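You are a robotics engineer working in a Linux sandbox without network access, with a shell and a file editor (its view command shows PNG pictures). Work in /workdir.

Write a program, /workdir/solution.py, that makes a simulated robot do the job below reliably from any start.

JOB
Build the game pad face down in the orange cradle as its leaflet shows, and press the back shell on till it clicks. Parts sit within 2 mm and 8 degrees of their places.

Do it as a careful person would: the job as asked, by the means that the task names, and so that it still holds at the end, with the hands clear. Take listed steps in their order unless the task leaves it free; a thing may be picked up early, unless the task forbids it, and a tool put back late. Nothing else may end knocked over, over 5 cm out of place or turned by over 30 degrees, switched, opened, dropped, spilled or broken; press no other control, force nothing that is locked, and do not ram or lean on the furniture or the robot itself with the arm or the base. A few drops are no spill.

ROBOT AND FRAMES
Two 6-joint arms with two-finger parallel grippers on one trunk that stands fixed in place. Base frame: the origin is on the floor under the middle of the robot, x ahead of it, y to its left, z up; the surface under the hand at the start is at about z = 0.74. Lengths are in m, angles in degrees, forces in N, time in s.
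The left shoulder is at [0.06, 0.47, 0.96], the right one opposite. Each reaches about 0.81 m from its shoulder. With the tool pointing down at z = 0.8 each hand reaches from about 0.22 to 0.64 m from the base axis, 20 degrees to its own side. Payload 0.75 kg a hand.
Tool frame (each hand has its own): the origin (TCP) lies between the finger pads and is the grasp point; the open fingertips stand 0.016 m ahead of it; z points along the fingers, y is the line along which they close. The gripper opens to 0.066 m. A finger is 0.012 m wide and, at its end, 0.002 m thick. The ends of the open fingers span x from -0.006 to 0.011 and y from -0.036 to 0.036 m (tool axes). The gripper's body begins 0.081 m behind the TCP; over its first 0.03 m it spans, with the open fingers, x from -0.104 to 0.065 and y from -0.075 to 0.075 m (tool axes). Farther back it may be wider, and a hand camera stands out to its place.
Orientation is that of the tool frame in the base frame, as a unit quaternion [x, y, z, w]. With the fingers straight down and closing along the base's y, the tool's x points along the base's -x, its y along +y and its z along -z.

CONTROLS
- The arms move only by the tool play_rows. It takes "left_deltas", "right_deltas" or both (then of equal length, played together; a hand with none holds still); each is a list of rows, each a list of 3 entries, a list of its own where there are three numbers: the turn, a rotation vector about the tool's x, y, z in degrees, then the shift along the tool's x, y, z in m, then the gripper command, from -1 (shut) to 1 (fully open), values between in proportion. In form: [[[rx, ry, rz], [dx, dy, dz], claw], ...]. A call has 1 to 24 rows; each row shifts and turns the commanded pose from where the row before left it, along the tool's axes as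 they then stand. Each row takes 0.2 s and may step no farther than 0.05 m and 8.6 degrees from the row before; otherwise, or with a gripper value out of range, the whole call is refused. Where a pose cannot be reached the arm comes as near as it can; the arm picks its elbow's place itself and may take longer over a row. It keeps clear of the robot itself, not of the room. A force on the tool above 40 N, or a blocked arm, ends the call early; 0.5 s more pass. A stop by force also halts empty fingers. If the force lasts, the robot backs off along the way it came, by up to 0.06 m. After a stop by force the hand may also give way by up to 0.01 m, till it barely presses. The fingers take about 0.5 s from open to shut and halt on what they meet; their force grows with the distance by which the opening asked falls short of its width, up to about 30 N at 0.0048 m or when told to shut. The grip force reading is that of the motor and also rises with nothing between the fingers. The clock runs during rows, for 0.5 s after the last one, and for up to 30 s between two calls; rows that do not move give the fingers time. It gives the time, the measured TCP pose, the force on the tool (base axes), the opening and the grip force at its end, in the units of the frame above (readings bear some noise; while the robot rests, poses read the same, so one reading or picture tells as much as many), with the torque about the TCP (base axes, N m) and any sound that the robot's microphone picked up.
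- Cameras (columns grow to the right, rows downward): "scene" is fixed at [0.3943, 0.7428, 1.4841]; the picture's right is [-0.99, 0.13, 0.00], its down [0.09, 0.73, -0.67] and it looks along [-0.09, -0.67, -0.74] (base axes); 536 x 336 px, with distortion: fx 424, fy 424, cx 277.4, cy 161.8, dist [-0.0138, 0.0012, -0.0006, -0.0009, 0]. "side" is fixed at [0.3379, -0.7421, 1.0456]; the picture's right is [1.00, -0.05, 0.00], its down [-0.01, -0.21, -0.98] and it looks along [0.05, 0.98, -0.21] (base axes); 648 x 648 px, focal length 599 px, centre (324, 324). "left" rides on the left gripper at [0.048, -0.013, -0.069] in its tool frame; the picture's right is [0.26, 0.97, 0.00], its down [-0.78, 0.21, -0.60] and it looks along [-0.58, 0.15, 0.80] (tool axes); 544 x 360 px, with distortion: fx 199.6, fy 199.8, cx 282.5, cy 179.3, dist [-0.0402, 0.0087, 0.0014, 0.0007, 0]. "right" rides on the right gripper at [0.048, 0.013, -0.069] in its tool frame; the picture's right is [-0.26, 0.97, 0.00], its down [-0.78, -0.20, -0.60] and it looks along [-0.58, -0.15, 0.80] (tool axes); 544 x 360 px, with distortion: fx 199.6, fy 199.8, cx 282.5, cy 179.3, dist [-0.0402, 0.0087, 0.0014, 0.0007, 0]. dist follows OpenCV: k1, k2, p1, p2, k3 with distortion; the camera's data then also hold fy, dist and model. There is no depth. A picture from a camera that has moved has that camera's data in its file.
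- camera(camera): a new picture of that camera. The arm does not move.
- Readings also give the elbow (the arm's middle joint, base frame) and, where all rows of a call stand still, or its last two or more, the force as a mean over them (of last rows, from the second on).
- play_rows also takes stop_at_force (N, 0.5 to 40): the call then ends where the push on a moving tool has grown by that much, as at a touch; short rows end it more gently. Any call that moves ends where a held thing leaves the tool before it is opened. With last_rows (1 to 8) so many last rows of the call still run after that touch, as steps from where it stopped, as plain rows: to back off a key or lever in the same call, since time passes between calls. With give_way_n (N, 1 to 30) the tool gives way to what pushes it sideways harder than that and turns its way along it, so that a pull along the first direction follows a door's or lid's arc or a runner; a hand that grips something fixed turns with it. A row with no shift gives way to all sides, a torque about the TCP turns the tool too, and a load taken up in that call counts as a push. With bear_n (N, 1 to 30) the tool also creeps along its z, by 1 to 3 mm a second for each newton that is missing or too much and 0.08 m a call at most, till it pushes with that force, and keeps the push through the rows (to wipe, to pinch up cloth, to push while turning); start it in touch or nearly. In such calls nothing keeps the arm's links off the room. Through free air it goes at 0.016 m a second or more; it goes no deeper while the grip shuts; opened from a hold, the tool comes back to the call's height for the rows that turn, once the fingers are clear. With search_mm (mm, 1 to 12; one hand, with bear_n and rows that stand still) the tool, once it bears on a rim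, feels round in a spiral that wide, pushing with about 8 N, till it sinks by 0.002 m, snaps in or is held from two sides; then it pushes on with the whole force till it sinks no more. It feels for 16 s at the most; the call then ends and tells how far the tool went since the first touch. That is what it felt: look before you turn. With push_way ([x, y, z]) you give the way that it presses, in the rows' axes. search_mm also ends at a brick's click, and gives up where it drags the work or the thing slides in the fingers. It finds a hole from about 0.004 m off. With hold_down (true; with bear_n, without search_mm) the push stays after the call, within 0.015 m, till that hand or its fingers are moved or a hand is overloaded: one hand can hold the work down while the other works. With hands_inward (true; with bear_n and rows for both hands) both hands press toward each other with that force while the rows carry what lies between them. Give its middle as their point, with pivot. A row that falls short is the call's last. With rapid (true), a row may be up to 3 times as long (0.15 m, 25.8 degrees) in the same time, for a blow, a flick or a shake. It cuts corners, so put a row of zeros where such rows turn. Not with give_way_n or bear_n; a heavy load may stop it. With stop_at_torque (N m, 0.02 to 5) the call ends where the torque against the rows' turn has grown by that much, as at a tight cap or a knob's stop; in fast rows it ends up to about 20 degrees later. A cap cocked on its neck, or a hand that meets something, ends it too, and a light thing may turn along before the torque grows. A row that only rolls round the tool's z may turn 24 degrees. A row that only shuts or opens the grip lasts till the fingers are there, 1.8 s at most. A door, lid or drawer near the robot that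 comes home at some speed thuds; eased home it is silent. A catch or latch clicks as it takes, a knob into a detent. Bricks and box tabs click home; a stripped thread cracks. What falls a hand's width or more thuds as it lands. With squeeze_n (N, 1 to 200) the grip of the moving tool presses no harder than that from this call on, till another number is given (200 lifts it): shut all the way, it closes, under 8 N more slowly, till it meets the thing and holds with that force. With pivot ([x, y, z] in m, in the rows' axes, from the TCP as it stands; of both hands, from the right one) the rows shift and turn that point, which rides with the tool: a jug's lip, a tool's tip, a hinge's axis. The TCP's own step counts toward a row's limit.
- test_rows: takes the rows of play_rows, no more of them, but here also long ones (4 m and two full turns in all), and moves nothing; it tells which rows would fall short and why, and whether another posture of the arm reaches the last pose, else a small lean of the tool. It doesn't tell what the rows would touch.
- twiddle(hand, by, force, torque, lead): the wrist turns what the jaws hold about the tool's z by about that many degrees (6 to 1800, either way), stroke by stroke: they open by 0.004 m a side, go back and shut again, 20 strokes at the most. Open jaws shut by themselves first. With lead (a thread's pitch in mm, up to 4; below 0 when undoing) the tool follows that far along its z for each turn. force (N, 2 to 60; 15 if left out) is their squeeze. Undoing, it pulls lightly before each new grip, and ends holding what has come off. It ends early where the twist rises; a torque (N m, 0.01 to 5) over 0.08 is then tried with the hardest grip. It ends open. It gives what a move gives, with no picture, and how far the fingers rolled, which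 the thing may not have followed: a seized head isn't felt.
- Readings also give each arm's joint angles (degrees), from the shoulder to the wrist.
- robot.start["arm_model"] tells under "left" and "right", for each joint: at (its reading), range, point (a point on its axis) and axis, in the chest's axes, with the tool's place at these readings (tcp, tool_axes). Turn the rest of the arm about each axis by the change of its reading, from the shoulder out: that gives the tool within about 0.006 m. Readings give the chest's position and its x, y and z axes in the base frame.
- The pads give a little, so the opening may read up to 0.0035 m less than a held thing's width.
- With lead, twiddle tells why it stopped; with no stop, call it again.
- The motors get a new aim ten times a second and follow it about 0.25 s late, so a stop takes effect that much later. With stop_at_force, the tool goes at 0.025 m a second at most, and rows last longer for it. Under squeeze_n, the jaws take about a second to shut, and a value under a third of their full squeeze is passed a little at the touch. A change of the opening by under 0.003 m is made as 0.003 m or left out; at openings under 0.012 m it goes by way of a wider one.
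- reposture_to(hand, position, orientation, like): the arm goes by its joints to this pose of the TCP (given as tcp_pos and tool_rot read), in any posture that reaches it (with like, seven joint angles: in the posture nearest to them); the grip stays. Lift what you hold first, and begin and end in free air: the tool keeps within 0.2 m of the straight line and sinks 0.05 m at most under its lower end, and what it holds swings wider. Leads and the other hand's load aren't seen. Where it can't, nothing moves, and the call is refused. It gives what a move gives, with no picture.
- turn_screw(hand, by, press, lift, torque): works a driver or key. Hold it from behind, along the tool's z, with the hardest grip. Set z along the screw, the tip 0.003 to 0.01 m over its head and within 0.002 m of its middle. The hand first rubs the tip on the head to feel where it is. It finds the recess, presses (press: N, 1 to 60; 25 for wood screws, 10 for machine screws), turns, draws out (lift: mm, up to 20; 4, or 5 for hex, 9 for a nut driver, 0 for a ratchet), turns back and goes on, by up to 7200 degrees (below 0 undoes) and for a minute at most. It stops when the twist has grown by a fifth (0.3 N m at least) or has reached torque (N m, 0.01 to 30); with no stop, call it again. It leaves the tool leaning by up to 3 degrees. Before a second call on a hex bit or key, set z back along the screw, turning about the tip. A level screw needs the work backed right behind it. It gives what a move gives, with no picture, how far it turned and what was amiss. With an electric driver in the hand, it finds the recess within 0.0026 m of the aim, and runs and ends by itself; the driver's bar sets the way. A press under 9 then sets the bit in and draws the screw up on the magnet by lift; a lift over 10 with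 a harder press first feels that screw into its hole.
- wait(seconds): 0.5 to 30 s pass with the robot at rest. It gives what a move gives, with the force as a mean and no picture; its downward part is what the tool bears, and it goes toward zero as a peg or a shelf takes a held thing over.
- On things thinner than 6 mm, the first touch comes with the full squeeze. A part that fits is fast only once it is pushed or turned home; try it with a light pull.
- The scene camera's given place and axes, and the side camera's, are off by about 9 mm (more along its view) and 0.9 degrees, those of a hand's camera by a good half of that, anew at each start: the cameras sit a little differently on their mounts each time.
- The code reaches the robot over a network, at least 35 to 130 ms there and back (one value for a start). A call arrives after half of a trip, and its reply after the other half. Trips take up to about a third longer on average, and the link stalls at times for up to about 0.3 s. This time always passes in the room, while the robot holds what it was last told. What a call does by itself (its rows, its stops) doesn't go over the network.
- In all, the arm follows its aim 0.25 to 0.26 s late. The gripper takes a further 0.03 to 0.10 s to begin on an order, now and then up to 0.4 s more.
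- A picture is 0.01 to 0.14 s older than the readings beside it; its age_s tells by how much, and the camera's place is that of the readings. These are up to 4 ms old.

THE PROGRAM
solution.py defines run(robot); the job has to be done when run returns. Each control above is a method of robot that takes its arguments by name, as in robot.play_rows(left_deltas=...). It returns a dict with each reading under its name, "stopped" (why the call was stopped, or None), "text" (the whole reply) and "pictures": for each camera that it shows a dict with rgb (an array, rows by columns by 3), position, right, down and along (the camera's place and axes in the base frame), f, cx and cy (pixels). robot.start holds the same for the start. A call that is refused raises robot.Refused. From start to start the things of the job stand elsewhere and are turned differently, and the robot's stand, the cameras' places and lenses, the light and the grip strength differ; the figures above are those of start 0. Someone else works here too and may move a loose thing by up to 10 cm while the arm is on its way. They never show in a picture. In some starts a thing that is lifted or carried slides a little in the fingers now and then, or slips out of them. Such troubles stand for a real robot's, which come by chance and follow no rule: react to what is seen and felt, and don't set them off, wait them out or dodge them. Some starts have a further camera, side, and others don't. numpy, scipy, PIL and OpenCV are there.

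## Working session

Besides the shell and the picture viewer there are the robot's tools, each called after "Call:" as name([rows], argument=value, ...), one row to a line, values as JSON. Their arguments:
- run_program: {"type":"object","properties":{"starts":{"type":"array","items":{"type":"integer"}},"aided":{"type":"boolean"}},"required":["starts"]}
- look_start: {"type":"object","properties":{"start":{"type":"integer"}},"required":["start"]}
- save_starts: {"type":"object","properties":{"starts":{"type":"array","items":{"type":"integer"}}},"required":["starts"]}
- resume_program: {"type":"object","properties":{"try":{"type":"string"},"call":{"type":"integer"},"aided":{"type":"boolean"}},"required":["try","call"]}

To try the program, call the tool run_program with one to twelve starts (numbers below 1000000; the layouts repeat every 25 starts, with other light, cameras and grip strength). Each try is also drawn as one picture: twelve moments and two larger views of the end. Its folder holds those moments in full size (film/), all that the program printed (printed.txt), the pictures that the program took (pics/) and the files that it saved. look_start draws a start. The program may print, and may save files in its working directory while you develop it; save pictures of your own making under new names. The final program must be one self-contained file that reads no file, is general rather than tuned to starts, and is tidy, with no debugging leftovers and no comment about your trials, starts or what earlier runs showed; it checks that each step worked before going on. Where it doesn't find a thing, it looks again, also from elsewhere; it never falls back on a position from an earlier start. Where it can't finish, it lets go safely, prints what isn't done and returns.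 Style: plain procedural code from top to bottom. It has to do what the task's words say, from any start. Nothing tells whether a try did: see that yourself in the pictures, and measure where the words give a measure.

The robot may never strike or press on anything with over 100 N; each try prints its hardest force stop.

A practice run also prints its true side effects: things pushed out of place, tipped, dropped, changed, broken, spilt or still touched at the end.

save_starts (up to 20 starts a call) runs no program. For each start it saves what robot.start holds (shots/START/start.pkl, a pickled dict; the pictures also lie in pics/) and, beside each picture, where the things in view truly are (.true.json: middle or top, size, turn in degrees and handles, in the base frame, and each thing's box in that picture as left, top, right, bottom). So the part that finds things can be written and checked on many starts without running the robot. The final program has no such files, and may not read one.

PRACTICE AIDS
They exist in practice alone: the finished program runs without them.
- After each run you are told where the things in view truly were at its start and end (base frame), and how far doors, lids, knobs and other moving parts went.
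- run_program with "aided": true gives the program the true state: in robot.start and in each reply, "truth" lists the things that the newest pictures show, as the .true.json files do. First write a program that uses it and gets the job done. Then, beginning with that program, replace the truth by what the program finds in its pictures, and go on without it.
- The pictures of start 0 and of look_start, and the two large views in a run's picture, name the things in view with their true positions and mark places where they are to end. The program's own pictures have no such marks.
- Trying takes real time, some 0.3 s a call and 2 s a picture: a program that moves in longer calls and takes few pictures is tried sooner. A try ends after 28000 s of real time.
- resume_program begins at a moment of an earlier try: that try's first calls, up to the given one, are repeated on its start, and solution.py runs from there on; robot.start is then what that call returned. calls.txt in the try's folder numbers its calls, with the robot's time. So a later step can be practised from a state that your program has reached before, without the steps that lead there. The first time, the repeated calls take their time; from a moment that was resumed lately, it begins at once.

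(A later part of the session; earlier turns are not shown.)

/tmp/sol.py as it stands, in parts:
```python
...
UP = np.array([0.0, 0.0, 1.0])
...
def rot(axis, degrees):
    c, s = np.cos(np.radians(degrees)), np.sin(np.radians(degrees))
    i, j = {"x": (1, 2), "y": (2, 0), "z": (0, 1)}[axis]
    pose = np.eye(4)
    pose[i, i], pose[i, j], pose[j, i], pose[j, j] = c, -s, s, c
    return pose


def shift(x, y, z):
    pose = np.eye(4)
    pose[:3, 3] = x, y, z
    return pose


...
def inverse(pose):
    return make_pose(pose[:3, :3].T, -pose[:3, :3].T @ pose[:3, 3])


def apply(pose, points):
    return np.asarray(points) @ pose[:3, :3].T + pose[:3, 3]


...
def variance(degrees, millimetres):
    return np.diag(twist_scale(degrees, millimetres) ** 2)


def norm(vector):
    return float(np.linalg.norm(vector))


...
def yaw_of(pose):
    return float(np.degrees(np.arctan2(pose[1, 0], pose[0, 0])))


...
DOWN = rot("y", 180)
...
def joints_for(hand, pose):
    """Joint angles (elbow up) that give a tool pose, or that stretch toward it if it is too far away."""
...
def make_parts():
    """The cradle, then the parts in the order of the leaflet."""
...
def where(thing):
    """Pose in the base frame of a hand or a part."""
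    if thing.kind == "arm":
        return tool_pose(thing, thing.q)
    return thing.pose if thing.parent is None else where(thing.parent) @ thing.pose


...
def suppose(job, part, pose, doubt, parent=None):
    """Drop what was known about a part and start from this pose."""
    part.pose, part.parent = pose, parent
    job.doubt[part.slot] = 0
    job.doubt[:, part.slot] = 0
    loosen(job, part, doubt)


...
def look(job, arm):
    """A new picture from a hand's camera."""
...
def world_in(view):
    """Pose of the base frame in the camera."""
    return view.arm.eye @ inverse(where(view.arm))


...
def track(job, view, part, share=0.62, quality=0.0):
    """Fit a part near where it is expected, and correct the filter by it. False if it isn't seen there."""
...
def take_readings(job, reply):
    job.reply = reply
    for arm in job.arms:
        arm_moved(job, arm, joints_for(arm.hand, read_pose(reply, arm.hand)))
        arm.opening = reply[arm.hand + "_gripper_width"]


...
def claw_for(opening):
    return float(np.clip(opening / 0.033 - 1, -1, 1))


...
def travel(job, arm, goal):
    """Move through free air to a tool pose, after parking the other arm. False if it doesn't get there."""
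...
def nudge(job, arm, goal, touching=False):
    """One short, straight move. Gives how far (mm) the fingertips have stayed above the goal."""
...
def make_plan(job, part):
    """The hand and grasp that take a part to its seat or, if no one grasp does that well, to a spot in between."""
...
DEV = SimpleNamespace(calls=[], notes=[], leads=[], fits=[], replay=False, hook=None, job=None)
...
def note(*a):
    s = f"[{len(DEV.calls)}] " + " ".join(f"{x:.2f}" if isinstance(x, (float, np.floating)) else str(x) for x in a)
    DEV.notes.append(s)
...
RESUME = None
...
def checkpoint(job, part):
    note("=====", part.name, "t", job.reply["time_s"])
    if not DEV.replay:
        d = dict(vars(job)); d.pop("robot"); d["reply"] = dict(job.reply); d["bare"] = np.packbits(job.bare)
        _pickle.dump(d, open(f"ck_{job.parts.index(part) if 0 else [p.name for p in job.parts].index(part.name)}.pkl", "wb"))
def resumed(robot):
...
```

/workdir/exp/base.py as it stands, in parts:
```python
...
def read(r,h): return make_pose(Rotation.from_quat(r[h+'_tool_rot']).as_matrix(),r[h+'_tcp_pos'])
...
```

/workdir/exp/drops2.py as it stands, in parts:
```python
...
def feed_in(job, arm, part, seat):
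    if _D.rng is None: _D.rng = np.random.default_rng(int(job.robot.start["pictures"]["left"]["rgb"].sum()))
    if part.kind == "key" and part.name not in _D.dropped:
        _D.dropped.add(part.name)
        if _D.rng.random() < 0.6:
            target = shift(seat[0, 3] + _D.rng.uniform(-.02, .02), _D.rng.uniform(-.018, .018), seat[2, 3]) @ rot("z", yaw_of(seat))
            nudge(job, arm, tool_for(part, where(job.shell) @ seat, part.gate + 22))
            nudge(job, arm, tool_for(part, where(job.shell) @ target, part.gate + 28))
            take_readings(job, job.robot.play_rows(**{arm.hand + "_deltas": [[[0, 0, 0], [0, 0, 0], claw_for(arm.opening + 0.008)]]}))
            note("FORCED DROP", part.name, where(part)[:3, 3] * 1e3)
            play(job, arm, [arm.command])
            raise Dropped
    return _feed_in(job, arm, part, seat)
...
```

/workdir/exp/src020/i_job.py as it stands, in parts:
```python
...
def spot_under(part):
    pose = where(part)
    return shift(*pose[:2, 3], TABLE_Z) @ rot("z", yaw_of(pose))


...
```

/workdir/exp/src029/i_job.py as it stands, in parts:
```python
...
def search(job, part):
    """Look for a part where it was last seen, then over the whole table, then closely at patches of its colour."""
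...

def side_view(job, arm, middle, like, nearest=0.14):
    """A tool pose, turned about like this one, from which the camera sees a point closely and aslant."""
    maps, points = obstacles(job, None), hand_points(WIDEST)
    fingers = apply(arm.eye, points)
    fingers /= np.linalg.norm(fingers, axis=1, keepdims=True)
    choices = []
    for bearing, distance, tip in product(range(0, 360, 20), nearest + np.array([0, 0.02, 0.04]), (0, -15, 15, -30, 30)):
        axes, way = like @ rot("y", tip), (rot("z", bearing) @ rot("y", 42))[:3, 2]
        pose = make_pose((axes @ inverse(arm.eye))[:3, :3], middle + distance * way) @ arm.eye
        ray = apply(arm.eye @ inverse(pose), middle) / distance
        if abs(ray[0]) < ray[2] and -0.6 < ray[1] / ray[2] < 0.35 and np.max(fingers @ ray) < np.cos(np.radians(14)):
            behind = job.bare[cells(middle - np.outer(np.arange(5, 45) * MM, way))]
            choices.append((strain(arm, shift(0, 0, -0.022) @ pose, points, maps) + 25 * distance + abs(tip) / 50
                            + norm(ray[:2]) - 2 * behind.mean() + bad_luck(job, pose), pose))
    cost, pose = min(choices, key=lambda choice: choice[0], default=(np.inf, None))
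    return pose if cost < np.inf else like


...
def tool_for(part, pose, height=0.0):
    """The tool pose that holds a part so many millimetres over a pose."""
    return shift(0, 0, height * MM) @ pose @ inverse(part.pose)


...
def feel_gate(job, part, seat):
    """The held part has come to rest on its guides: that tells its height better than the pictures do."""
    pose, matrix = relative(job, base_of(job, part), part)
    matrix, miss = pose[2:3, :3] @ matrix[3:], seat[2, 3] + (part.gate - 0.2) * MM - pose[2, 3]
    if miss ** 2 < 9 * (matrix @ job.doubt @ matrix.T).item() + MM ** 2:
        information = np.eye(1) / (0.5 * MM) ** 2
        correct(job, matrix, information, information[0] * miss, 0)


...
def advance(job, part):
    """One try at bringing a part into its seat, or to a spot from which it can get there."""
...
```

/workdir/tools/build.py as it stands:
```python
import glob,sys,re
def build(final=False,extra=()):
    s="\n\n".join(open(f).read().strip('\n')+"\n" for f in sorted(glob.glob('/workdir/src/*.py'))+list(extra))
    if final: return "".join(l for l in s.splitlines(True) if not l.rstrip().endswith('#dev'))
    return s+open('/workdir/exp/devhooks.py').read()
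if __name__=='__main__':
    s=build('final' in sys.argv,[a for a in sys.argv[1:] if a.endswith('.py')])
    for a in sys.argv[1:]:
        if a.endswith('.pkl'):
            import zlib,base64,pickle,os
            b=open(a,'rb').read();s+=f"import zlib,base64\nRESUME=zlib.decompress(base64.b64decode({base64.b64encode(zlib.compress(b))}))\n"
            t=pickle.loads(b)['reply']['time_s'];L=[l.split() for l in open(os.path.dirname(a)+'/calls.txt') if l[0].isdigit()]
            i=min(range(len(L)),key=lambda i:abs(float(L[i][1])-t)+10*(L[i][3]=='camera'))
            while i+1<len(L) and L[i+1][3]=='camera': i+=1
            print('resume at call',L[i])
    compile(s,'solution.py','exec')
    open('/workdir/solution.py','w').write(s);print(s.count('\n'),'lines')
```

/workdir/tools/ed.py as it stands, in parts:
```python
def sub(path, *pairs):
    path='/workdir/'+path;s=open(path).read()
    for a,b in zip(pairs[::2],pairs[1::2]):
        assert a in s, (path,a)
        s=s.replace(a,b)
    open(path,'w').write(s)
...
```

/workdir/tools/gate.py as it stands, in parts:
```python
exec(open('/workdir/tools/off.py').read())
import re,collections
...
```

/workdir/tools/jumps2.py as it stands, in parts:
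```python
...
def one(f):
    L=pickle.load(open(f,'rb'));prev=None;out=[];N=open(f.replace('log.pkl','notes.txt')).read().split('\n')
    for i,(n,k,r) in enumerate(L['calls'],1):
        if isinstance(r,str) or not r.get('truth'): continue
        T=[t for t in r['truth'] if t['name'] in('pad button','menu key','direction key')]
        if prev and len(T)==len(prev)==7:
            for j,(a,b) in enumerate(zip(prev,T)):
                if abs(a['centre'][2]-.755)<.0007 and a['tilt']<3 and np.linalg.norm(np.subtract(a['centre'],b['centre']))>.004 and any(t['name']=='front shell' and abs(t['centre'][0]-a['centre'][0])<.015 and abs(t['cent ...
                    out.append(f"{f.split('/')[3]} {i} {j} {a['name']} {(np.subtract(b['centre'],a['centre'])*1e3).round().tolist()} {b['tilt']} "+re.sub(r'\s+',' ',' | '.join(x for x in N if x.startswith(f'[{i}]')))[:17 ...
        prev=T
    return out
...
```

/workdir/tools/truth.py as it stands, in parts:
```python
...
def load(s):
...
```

```bash
cd /workdir && export OMP_NUM_THREADS=1 OPENBLAS_NUM_THREADS=1; cat > tools/cases.py <<'E'
exec(open('/workdir/tools/off.py').read())
import os
C=pickle.load(open('/workdir/exp/cases.pkl','rb')) if os.path.exists('/workdir/exp/cases.pkl') else []
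P={p.name:(i,p) for i,p in enumerate(make_parts())}
for f in sorted(sum([glob.glob(f'/workdir/runs/{r}*/log.pkl') for r in sys.argv[1:]],[])):
    d=f.split('/')[3];L=pickle.load(open(f,'rb'))
    for F in L['fits']:
        i,p=P[F['name']]
        if p.kind!='key' or F['what']!='recognise' or F['fit']['quality']<.5 or F['fit']['share']<.8 or F['fit']['tint']>.06 or norm(F['fit']['pose'][:3,3])>.18 or 'front shell' not in F['others'] or F['fit']['count']<40: continue
        T=inverse(F['world']@F['others']['front shell'])@F['fit']['pose'];m=apply(T,p.size*UP/2)
        if abs(m[0])>.1 or abs(m[1])>.045: continue
        if any(c[0]==d and c[1]==i and norm(apply(c[3],p.size*UP/2)-m)<.004 and c[3][:3,2]@T[:3,2]>.93 for c in C): continue
        C.append((d,i,F['call'],T))
pickle.dump(C,open('/workdir/exp/cases.pkl','wb'));print(len(C))
E
python tools/cases.py 023 026 024_start207 027_start318 029_start401 029_start408
cat > tools/plancases.py <<'E'
exec(open('/workdir/tools/off.py').read())
C=pickle.load(open('/workdir/exp/cases.pkl','rb'))
def case(k):
    global RESUME
    d,i,c,T=C[k];RESUME=open(f'/workdir/runs/{d}/ck_{i}.pkl','rb').read();job=resumed(None);p=job.parts[i];p.upset=p.touched=True;job.stumps[:]=False;job.failed=[]
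    suppose(job,p,where(job.shell)@T,variance(1,1));return job,p
if sys.argv[0].endswith('plancases.py'):
  for k in map(int,sys.argv[1:]) if sys.argv[1:] else range(len(C)):
    job,p=case(k);t=time.time();DEV.notes.clear();make_plan(job,p)
    print(k,C[k][0][:3]+C[k][0][9:],C[k][2],(apply(C[k][3],p.size*UP/2)*1e3).round().astype(int).tolist(),' '.join(DEV.notes[-1].split(' q ')[0].split()[2:]).replace('array','') if DEV.notes else None,f"{time.time()-t:.0f}s")
E
python tools/plancases.py | cut -c1-150
```

```text
78
0 023104 269 [-10, 13, 11] orange button right (0, 0, 13.4, 0, 15) lean -46 tilt 83 cost 8.83 spot (([0.28, 0. ]), 0) 8s
1 023116 140 [-11, -11, 3] second menu key right (0, 0, 12.6, 90, 15) lean 0 tilt 4 cost 22.56 spot None 0s
2 023116 148 [-8, -15, 11] second menu key right ('rescue', np.float64(11.4)) lean 285 tilt 79 cost 34.72 spot (([ 0.44, -0.14]), 100) 1s
3 023116 161 [-9, -10, 5] second menu key right (0, 0, 12.6, 90, 15) lean 278 tilt 80 cost 37.32 spot (([ 0.44, -0.14]), 100) 1s
4 023116 167 [39, -1, 0] second menu key right (0, 0, 12.6, 0, 9.4) lean 0 tilt 15 cost 32.40 spot None 0s
5 023116 186 [42, -4, 3] second menu key right (0, 0, 12.6, 90, 15) lean 0 tilt 15 cost 18.63 spot None 0s
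6 023147 443 [-64, 15, 17] white button right ('rescue', np.float64(11.5)) lean 255 tilt 101 cost 21.88 spot (([ 0.37, -0.07]), 100) 10s
7 023147 474 [-61, 26, 27] white button right (0, 0, 13.4, 0, 15) lean 250 tilt 100 cost 6.55 spot (([ 0.37, -0.07]), 100) 8s
8 023147 506 [22, 6, 15] purple button right (0, 0, 13.4, 0, 15) lean 0 tilt 2 cost 0.09 spot None 0s
9 026201 69 [-19, -6, 14] first menu key right (0, 0, 12.6, 90, 15) lean -27 tilt 74 cost 3.34 spot None 0s
10 026201 150 [-5, 12, 11] second menu key right ('rescue', np.float64(5.2)) lean 180 tilt 178 cost 29.32 spot (([ 0.49, -0.22]), 180) 2s
11 026201 414 [-71, -7, 11] teal button right (0, 0, 13.4, 0, 15) lean 19 tilt 3 cost 2.83 spot None 0s
12 026205 83 [23, -19, 18] first menu key right (0, 0, 12.6, 90, 15) lean -10 tilt 52 cost 11.02 spot (([0.36, 0.07]), 0) 1s
13 026205 99 [18, -17, 13] first menu key right (0, 0, 12.6, 0, 9.4) lean -27 tilt 53 cost 35.77 spot (([0.36, 0.07]), 0) 1s
14 026205 114 [26, -20, 20] first menu key right (0, 0, 12.6, 90, 15) lean -19 tilt 41 cost 5.99 spot (([0.36, 0.07]), 0) 1s
15 026205 141 [19, -11, 14] first menu key right (0, 0, 12.6, 0, 9.4) lean -27 tilt 58 cost 6.57 spot (([0.36, 0.07]), 0) 1s
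16 026205 141 [25, -12, 17] first menu key right (0, 0, 12.6, 90, 15) lean -19 tilt 31 cost 6.42 spot (([0.36, 0.07]), 0) 1s
17 026205 153 [20, 2, 14] first menu key right (0, 0, 12.6, 90, 15) lean 68 tilt 65 cost 23.41 spot (([0.28, 0.04]), 100) 1s
18 026205 164 [18, 9, 12] first menu key right (0, 0, 12.6, 90, 15) lean 278 tilt 62 cost 29.63 spot (([ 0.27, -0.04]), 100) 1s
19 026206 85 [-16, -9, 17] first menu key right (0, 0, 12.6, 90, 15) lean -10 tilt 2 cost 0.56 spot None 0s
20 026206 87 [-24, 6, 2] first menu key right (0, 0, 12.6, 0, 9.4) lean 0 tilt 21 cost 27.67 spot None 0s
21 026206 142 [-3, 3, 10] second menu key right (0, 0, 12.6, 0, 9.4) lean 10 tilt 0 cost 0.26 spot None 0s
22 026207 85 [-9, -7, 13] first menu key right (0, 0, 12.6, 90, 15) lean 27 tilt 58 cost 2.64 spot None 0s
23 026207 160 [20, -7, 14] second menu key right ('rescue', np.float64(11.4)) lean 255 tilt 103 cost 8.77 spot (([ 0.53, -0.28]), 100) 1s
24 026207 160 [20, -4, 13] second menu key right (0, 0, 12.6, 90, 15) lean 27 tilt 48 cost 2.37 spot None 0s
25 026207 160 [19, -6, 12] second menu key right (0, 0, 12.6, 90, 15) lean 306 tilt 73 cost 6.13 spot (([ 0.34, -0.06]), 0) 1s
26 026207 173 [19, 0, 5] second menu key right (0, 0, 12.6, 90, 15) lean 264 tilt 71 cost 28.42 spot (([ 0.53, -0.28]), 100) 1s
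27 026207 173 [21, -3, 10] second menu key right ('rescue', np.float64(11.4)) lean 270 tilt 98 cost 32.80 spot (([ 0.53, -0.28]), 100) 1s
28 026207 176 [21, -5, 9] second menu key right (0, 0, 12.6, 0, 9.4) lean -10 tilt 16 cost 0.56 spot None 0s
29 026207 199 [24, -7, 16] second menu key right (0, 0, 12.6, 90, 15) lean 264 tilt 97 cost 6.76 spot (([ 0.53, -0.28]), 100) 1s
30 026210 99 [6, 12, 10] second menu key left ('rescue', np.float64(11.4)) lean 285 tilt 81 cost 13.13 spot (([0.32, 0.05]), 100) 1s
31 026210 111 [7, 16, 7] second menu key left (0, 0, 12.6, 90, 15) lean 278 tilt 81 cost 12.83 spot (([0.36, 0.08]), 100) 1s
32 026210 111 [15, 13, -2] second menu key left (0, 0, 12.6, 0, 9.4) lean 27 tilt 38 cost 44.81 spot None 0s
33 026210 145 [12, 15, 7] second menu key left (0, 0, 12.6, 90, 15) lean 68 tilt 82 cost 8.31 spot (([0.33, 0.05]), 100) 1s
34 026210 145 [15, 13, 2] second menu key left (0, 0, 12.6, 0, 9.4) lean 40 tilt 34 cost 34.33 spot None 1s
35 026210 145 [10, 20, 12] second menu key right ('rescue', np.float64(11.4)) lean 255 tilt 59 cost 24.50 spot (([0.28, 0. ]), 100) 1s
36 026210 149 [6, 9, 11] second menu key left (0, 0, 12.6, 0, 9.4) lean 19 tilt 3 cost 0.98 spot None 0s
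37 026210 456 [-41, -7, 21] white button left (0, 0, 13.4, 0, 15) lean 0 tilt 1 cost 0.15 spot None 0s
38 026210 479 [-49, -13, 21] white button left (0, 0, 13.4, 0, 15) lean 0 tilt 1 cost 0.14 spot None 0s
39 026210 498 [-44, -13, 23] white button left (0, 0, 13.4, 0, 15) lean 0 tilt 2 cost 0.14 spot None 0s
40 026210 510 [-51, -10, 23] white button left (0, 0, 13.4, 0, 15) lean 0 tilt 3 cost 0.13 spot None 0s
41 026212 138 [4, -14, 9] second menu key left (0, 0, 12.6, 90, 15) lean -19 tilt 8 cost 1.20 spot None 0s
42 026212 142 [2, -10, 7] second menu key left (0, 0, 12.6, 90, 15) lean -10 tilt 11 cost 15.73 spot None 0s
43 026212 142 [-12, -13, 7] second menu key left (0, 0, 12.6, 0, 9.4) lean -46 tilt 36 cost 25.66 spot (([0.35, 0.06]), 0) 1s
44 026212 142 [-10, -13, 2] second menu key left (0, 0, 12.6, 90, 15) lean 19 tilt 16 cost 34.89 spot None 0s
45 026212 149 [-6, -13, 11] second menu key left (0, 0, 12.6, 90, 15) lean 10 tilt 24 cost 0.86 spot None 0s
46 026212 158 [-8, -13, 5] second menu key left (0, 0, 12.6, 90, 15) lean -10 tilt 6 cost 13.92 spot None 0s
47 026212 170 [-7, -9, 6] second menu key left (0, 0, 12.6, 90, 15) lean 82 tilt 84 cost 43.09 spot (([0.4, 0.1]), 100) 1s
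48 026212 175 [-10, -14, 11] second menu key left (0, 0, 12.6, 90, 15) lean 278 tilt 50 cost 8.15 spot (([0.4, 0.1]), 100) 2s
49 026212 251 [10, -14, 13] first menu key left ('rescue', np.float64(11.4)) lean 210 tilt 140 cost 11.01 spot (([0.39, 0.1 ]), 100) 3s
50 026212 251 [10, -11, 4] first menu key left (0, 0, 12.6, 90, 15) lean 0 tilt 1 cost 18.60 spot None 0s
51 026212 257 [9, -14, 5] first menu key left (0, 0, 12.6, 90, 15) lean 34 tilt 30 cost 7.48 spot None 0s
52 026212 257 [12, -9, 7] first menu key left (0, 0, 12.6, 0, 9.4) lean -19 tilt 17 cost 4.10 spot None 0s
53 026212 270 [7, -12, 1] first menu key left (0, 0, 12.6, 0, 9.4) lean -46 tilt 29 cost 44.23 spot (([0.4, 0.1]), 0) 1s
54 026212 281 [9, -6, 5] first menu key left (0, 0, 12.6, 90, 15) lean 306 tilt 55 cost 27.24 spot (([0.35, 0.06]), 0) 2s
55 026212 298 [10, -18, 15] first menu key left (0, 0, 12.6, 90, 15) lean 306 tilt 92 cost 7.03 spot (([0.35, 0.06]), 0) 2s
56 026212 298 [10, -17, 14] first menu key left ('rescue', np.float64(13.8)) lean 15 tilt 89 cost 10.61 spot (([0.35, 0.07]), 100) 2s
57 026212 313 [8, -13, 8] first menu key left ('rescue', np.float64(11.4)) lean 285 tilt 83 cost 38.88 spot (([0.4, 0.1]), 100) 2s
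58 026212 317 [11, -14, 15] first menu key right (0, 0, 12.6, 90, 15) lean -40 tilt 30 cost 5.04 spot (([0.3 , 0.05]), 0) 0s
59 026212 377 [7, -10, 3] first menu key left (0, 0, 12.6, 0, 9.4) lean 34 tilt 36 cost 33.53 spot None 0s
60 026212 381 [12, -10, 3] first menu key left (0, 0, 12.6, 0, 9.4) lean -19 tilt 22 cost 27.84 spot None 0s
61 026213 70 [-16, 18, 3] None 0s
62 026213 108 [-12, 18, 11] first menu key left ('rescue', np.float64(13.8)) lean 0 tilt 82 cost 27.89 spot (([0.47, 0.18]), 100) 1s
63 026213 108 [-19, 18, 5] None 0s
64 026213 115 [-14, 16, 6] first menu key left ('rescue', np.float64(13.8)) lean 180 tilt 82 cost 42.92 spot (([0.47, 0.18]), 100) 2s
65 026213 128 [-14, 17, 10] first menu key left (0, 0, 12.6, 90, 15) lean 27 tilt 33 cost 31.45 spot None 0s
66 026213 169 [-11, 15, 1] first menu key left ('rescue', np.float64(13.8)) lean 165 tilt 65 cost 51.35 spot (([0.47, 0.18]), 100) 1s
67 026213 169 [-19, 19, 9] first menu key left (0, 0, 12.6, 90, 15) lean 236 tilt 86 cost 38.17 spot (([0.47, 0.19]), 100) 1s
68 026213 169 [-20, 20, 8] first menu key left ('rescue', np.float64(13.8)) lean 150 tilt 94 cost 28.51 spot (([0.47, 0.18]), 100) 1s
69 026213 188 [-21, 15, 4] first menu key left ('rescue', np.float64(13.8)) lean 0 tilt 85 cost 45.60 spot (([0.47, 0.18]), 100) 1s
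70 026215 97 [2, 14, 13] second menu key left (0, 0, 12.6, 0, 9.4) lean 34 tilt 1 cost 5.20 spot None 0s
71 026215 361 [-66, -22, 18] teal button left (0, 0, 13.4, 0, 15) lean 306 tilt 83 cost 7.40 spot (([0.47, 0.18]), 0) 7s
72 029401 299 [-70, -16, 16] white button right ('rescue', np.float64(11.5)) lean 75 tilt 83 cost 10.20 spot (([ 0.32, -0.04]), 100) 7s
73 029401 311 [-71, -13, 13] white button right (0, 0, 13.4, 0, 15) lean 278 tilt 83 cost 10.56 spot (([ 0.3 , -0.04]), 100) 7s
74 029401 436 [-72, -9, 11] white button right (0, 0, 13.4, 0, 15) lean 278 tilt 82 cost 29.23 spot (([ 0.3 , -0.04]), 100) 7s
75 029408 98 [-10, -6, 6] first menu key left (0, 0, 12.6, 90, 15) lean 306 tilt 56 cost 29.18 spot (([0.47, 0.18]), 0) 1s
76 029408 98 [-9, -9, 3] first menu key left (0, 0, 12.6, 90, 15) lean 0 tilt 2 cost 19.75 spot None 0s
77 029408 141 [-13, -18, 16] first menu key left ('rescue', np.float64(13.8)) lean 15 tilt 89 cost 26.72 spot (([0.39, 0.09]), 100) 1s
```

```bash
cd /workdir && export OMP_NUM_THREADS=1 OPENBLAS_NUM_THREADS=1; python - <<'E'
import pickle
L=pickle.load(open('/workdir/runs/029_start401/log.pkl','rb'))
print([t for t in L['calls'][298][2]['truth'] if t['name']=='pad button'][2])
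exec(open('tools/ed.py').read())
sub('src/i_job.py','def side_view(job, arm, middle, like, nearest=0.14):','def side_view(job, arm, middle, like, nearest=0.14, slant=42):','rot("y", 42))[:3, 2]','rot("y", slant))[:3, 2]')
E
cat > exp/drops3.py <<'E'
_feed_in = feed_in
_D = SimpleNamespace(dropped=[], rng=None, first=0)
class _Skip(Exception): pass
def feed_in(job, arm, part, seat):
    if _D.rng is None:
        _D.rng = np.random.default_rng(int(job.robot.start["pictures"]["left"]["rgb"].sum())); _D.first = _D.rng.choice([2, 3, 3, 3, 4, 6])
    k = [p.name for p in job.parts].index(part.name)
    if part.kind == "key" and k >= _D.first:
        for n in range(1000):
            x = seat[0, 3] + _D.rng.uniform(-1, 1) * (.02 + n * .0005)
            if abs(x) < .07 and all(abs(x - o) > .032 - n * 2e-5 for o in _D.dropped): break
        _D.dropped.append(x)
        target = shift(x, _D.rng.uniform(-.018, .018), seat[2, 3]) @ rot("z", yaw_of(seat))
        nudge(job, arm, tool_for(part, where(job.shell) @ seat, part.gate + 28))
        nudge(job, arm, tool_for(part, where(job.shell) @ target @ rot("z", _D.rng.uniform(-30, 30)) @ rot("x", _D.rng.uniform(-12, 12)), part.gate + 28))
        take_readings(job, job.robot.play_rows(**{arm.hand + "_deltas": [[[0, 0, 0], [0, 0, 0], claw_for(arm.opening + 0.008)]]}))
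        note("FORCED DROP", part.name, where(part)[:3, 3] * 1e3)
        spot = spot_under(part); suppose(job, part, None, 0); arm.claw = 1.0
        waist = joints_for(arm.hand, spot @ DOWN)[0]; S = []
        for turn, slant in ((90, 28), (0, 28), (-90, 28), (-45, 42), (45, 42)):
            like = shift(*spot[:2, 3], 0.88) @ rot("z", waist) @ rot("y", -12) @ rot("z", turn) @ DOWN
            travel(job, arm, side_view(job, arm, spot[:3, 3] + 0.022 * UP, like, 0.13, slant))
            view = look(job, arm); ok = track(job, view, job.shell)
            S.append(dict(call=len(DEV.calls), ok=ok, world=world_in(view), eye=arm.eye, opening=arm.opening, gains=arm.gains, others={p.name: where(p) for p in job.parts if p.pose is not None}))
        _pickle.dump(dict(k=k, spot=spot, shots=S, shell=job.shell.mesh), open(f"study_{k}.pkl", "wb"))
        raise _Skip
    return _feed_in(job, arm, part, seat)
def assemble(job):
    for k, part in enumerate(job.parts[1:9], 1):
        if len(_D.dropped) >= 4 or k == 3 and _D.dropped: continue
        try:
            while not part.done and part.tries < 4 and search(job, part):
                if not part.tries: checkpoint(job, part)
                part.tries += 1
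                advance(job, part)
        except _Skip: pass
def review(job, arm, latest): pass
E
python tools/build.py exp/drops3.py
```

```text
{'name': 'pad button', 'centre': [0.453, 0.007, 0.761], 'size': [0.015, 0.015, 0.015], 'yaw': -83.0, 'tilt': 81, 'foot_top_z': [0.749, 0.772]}
2068 lines
```

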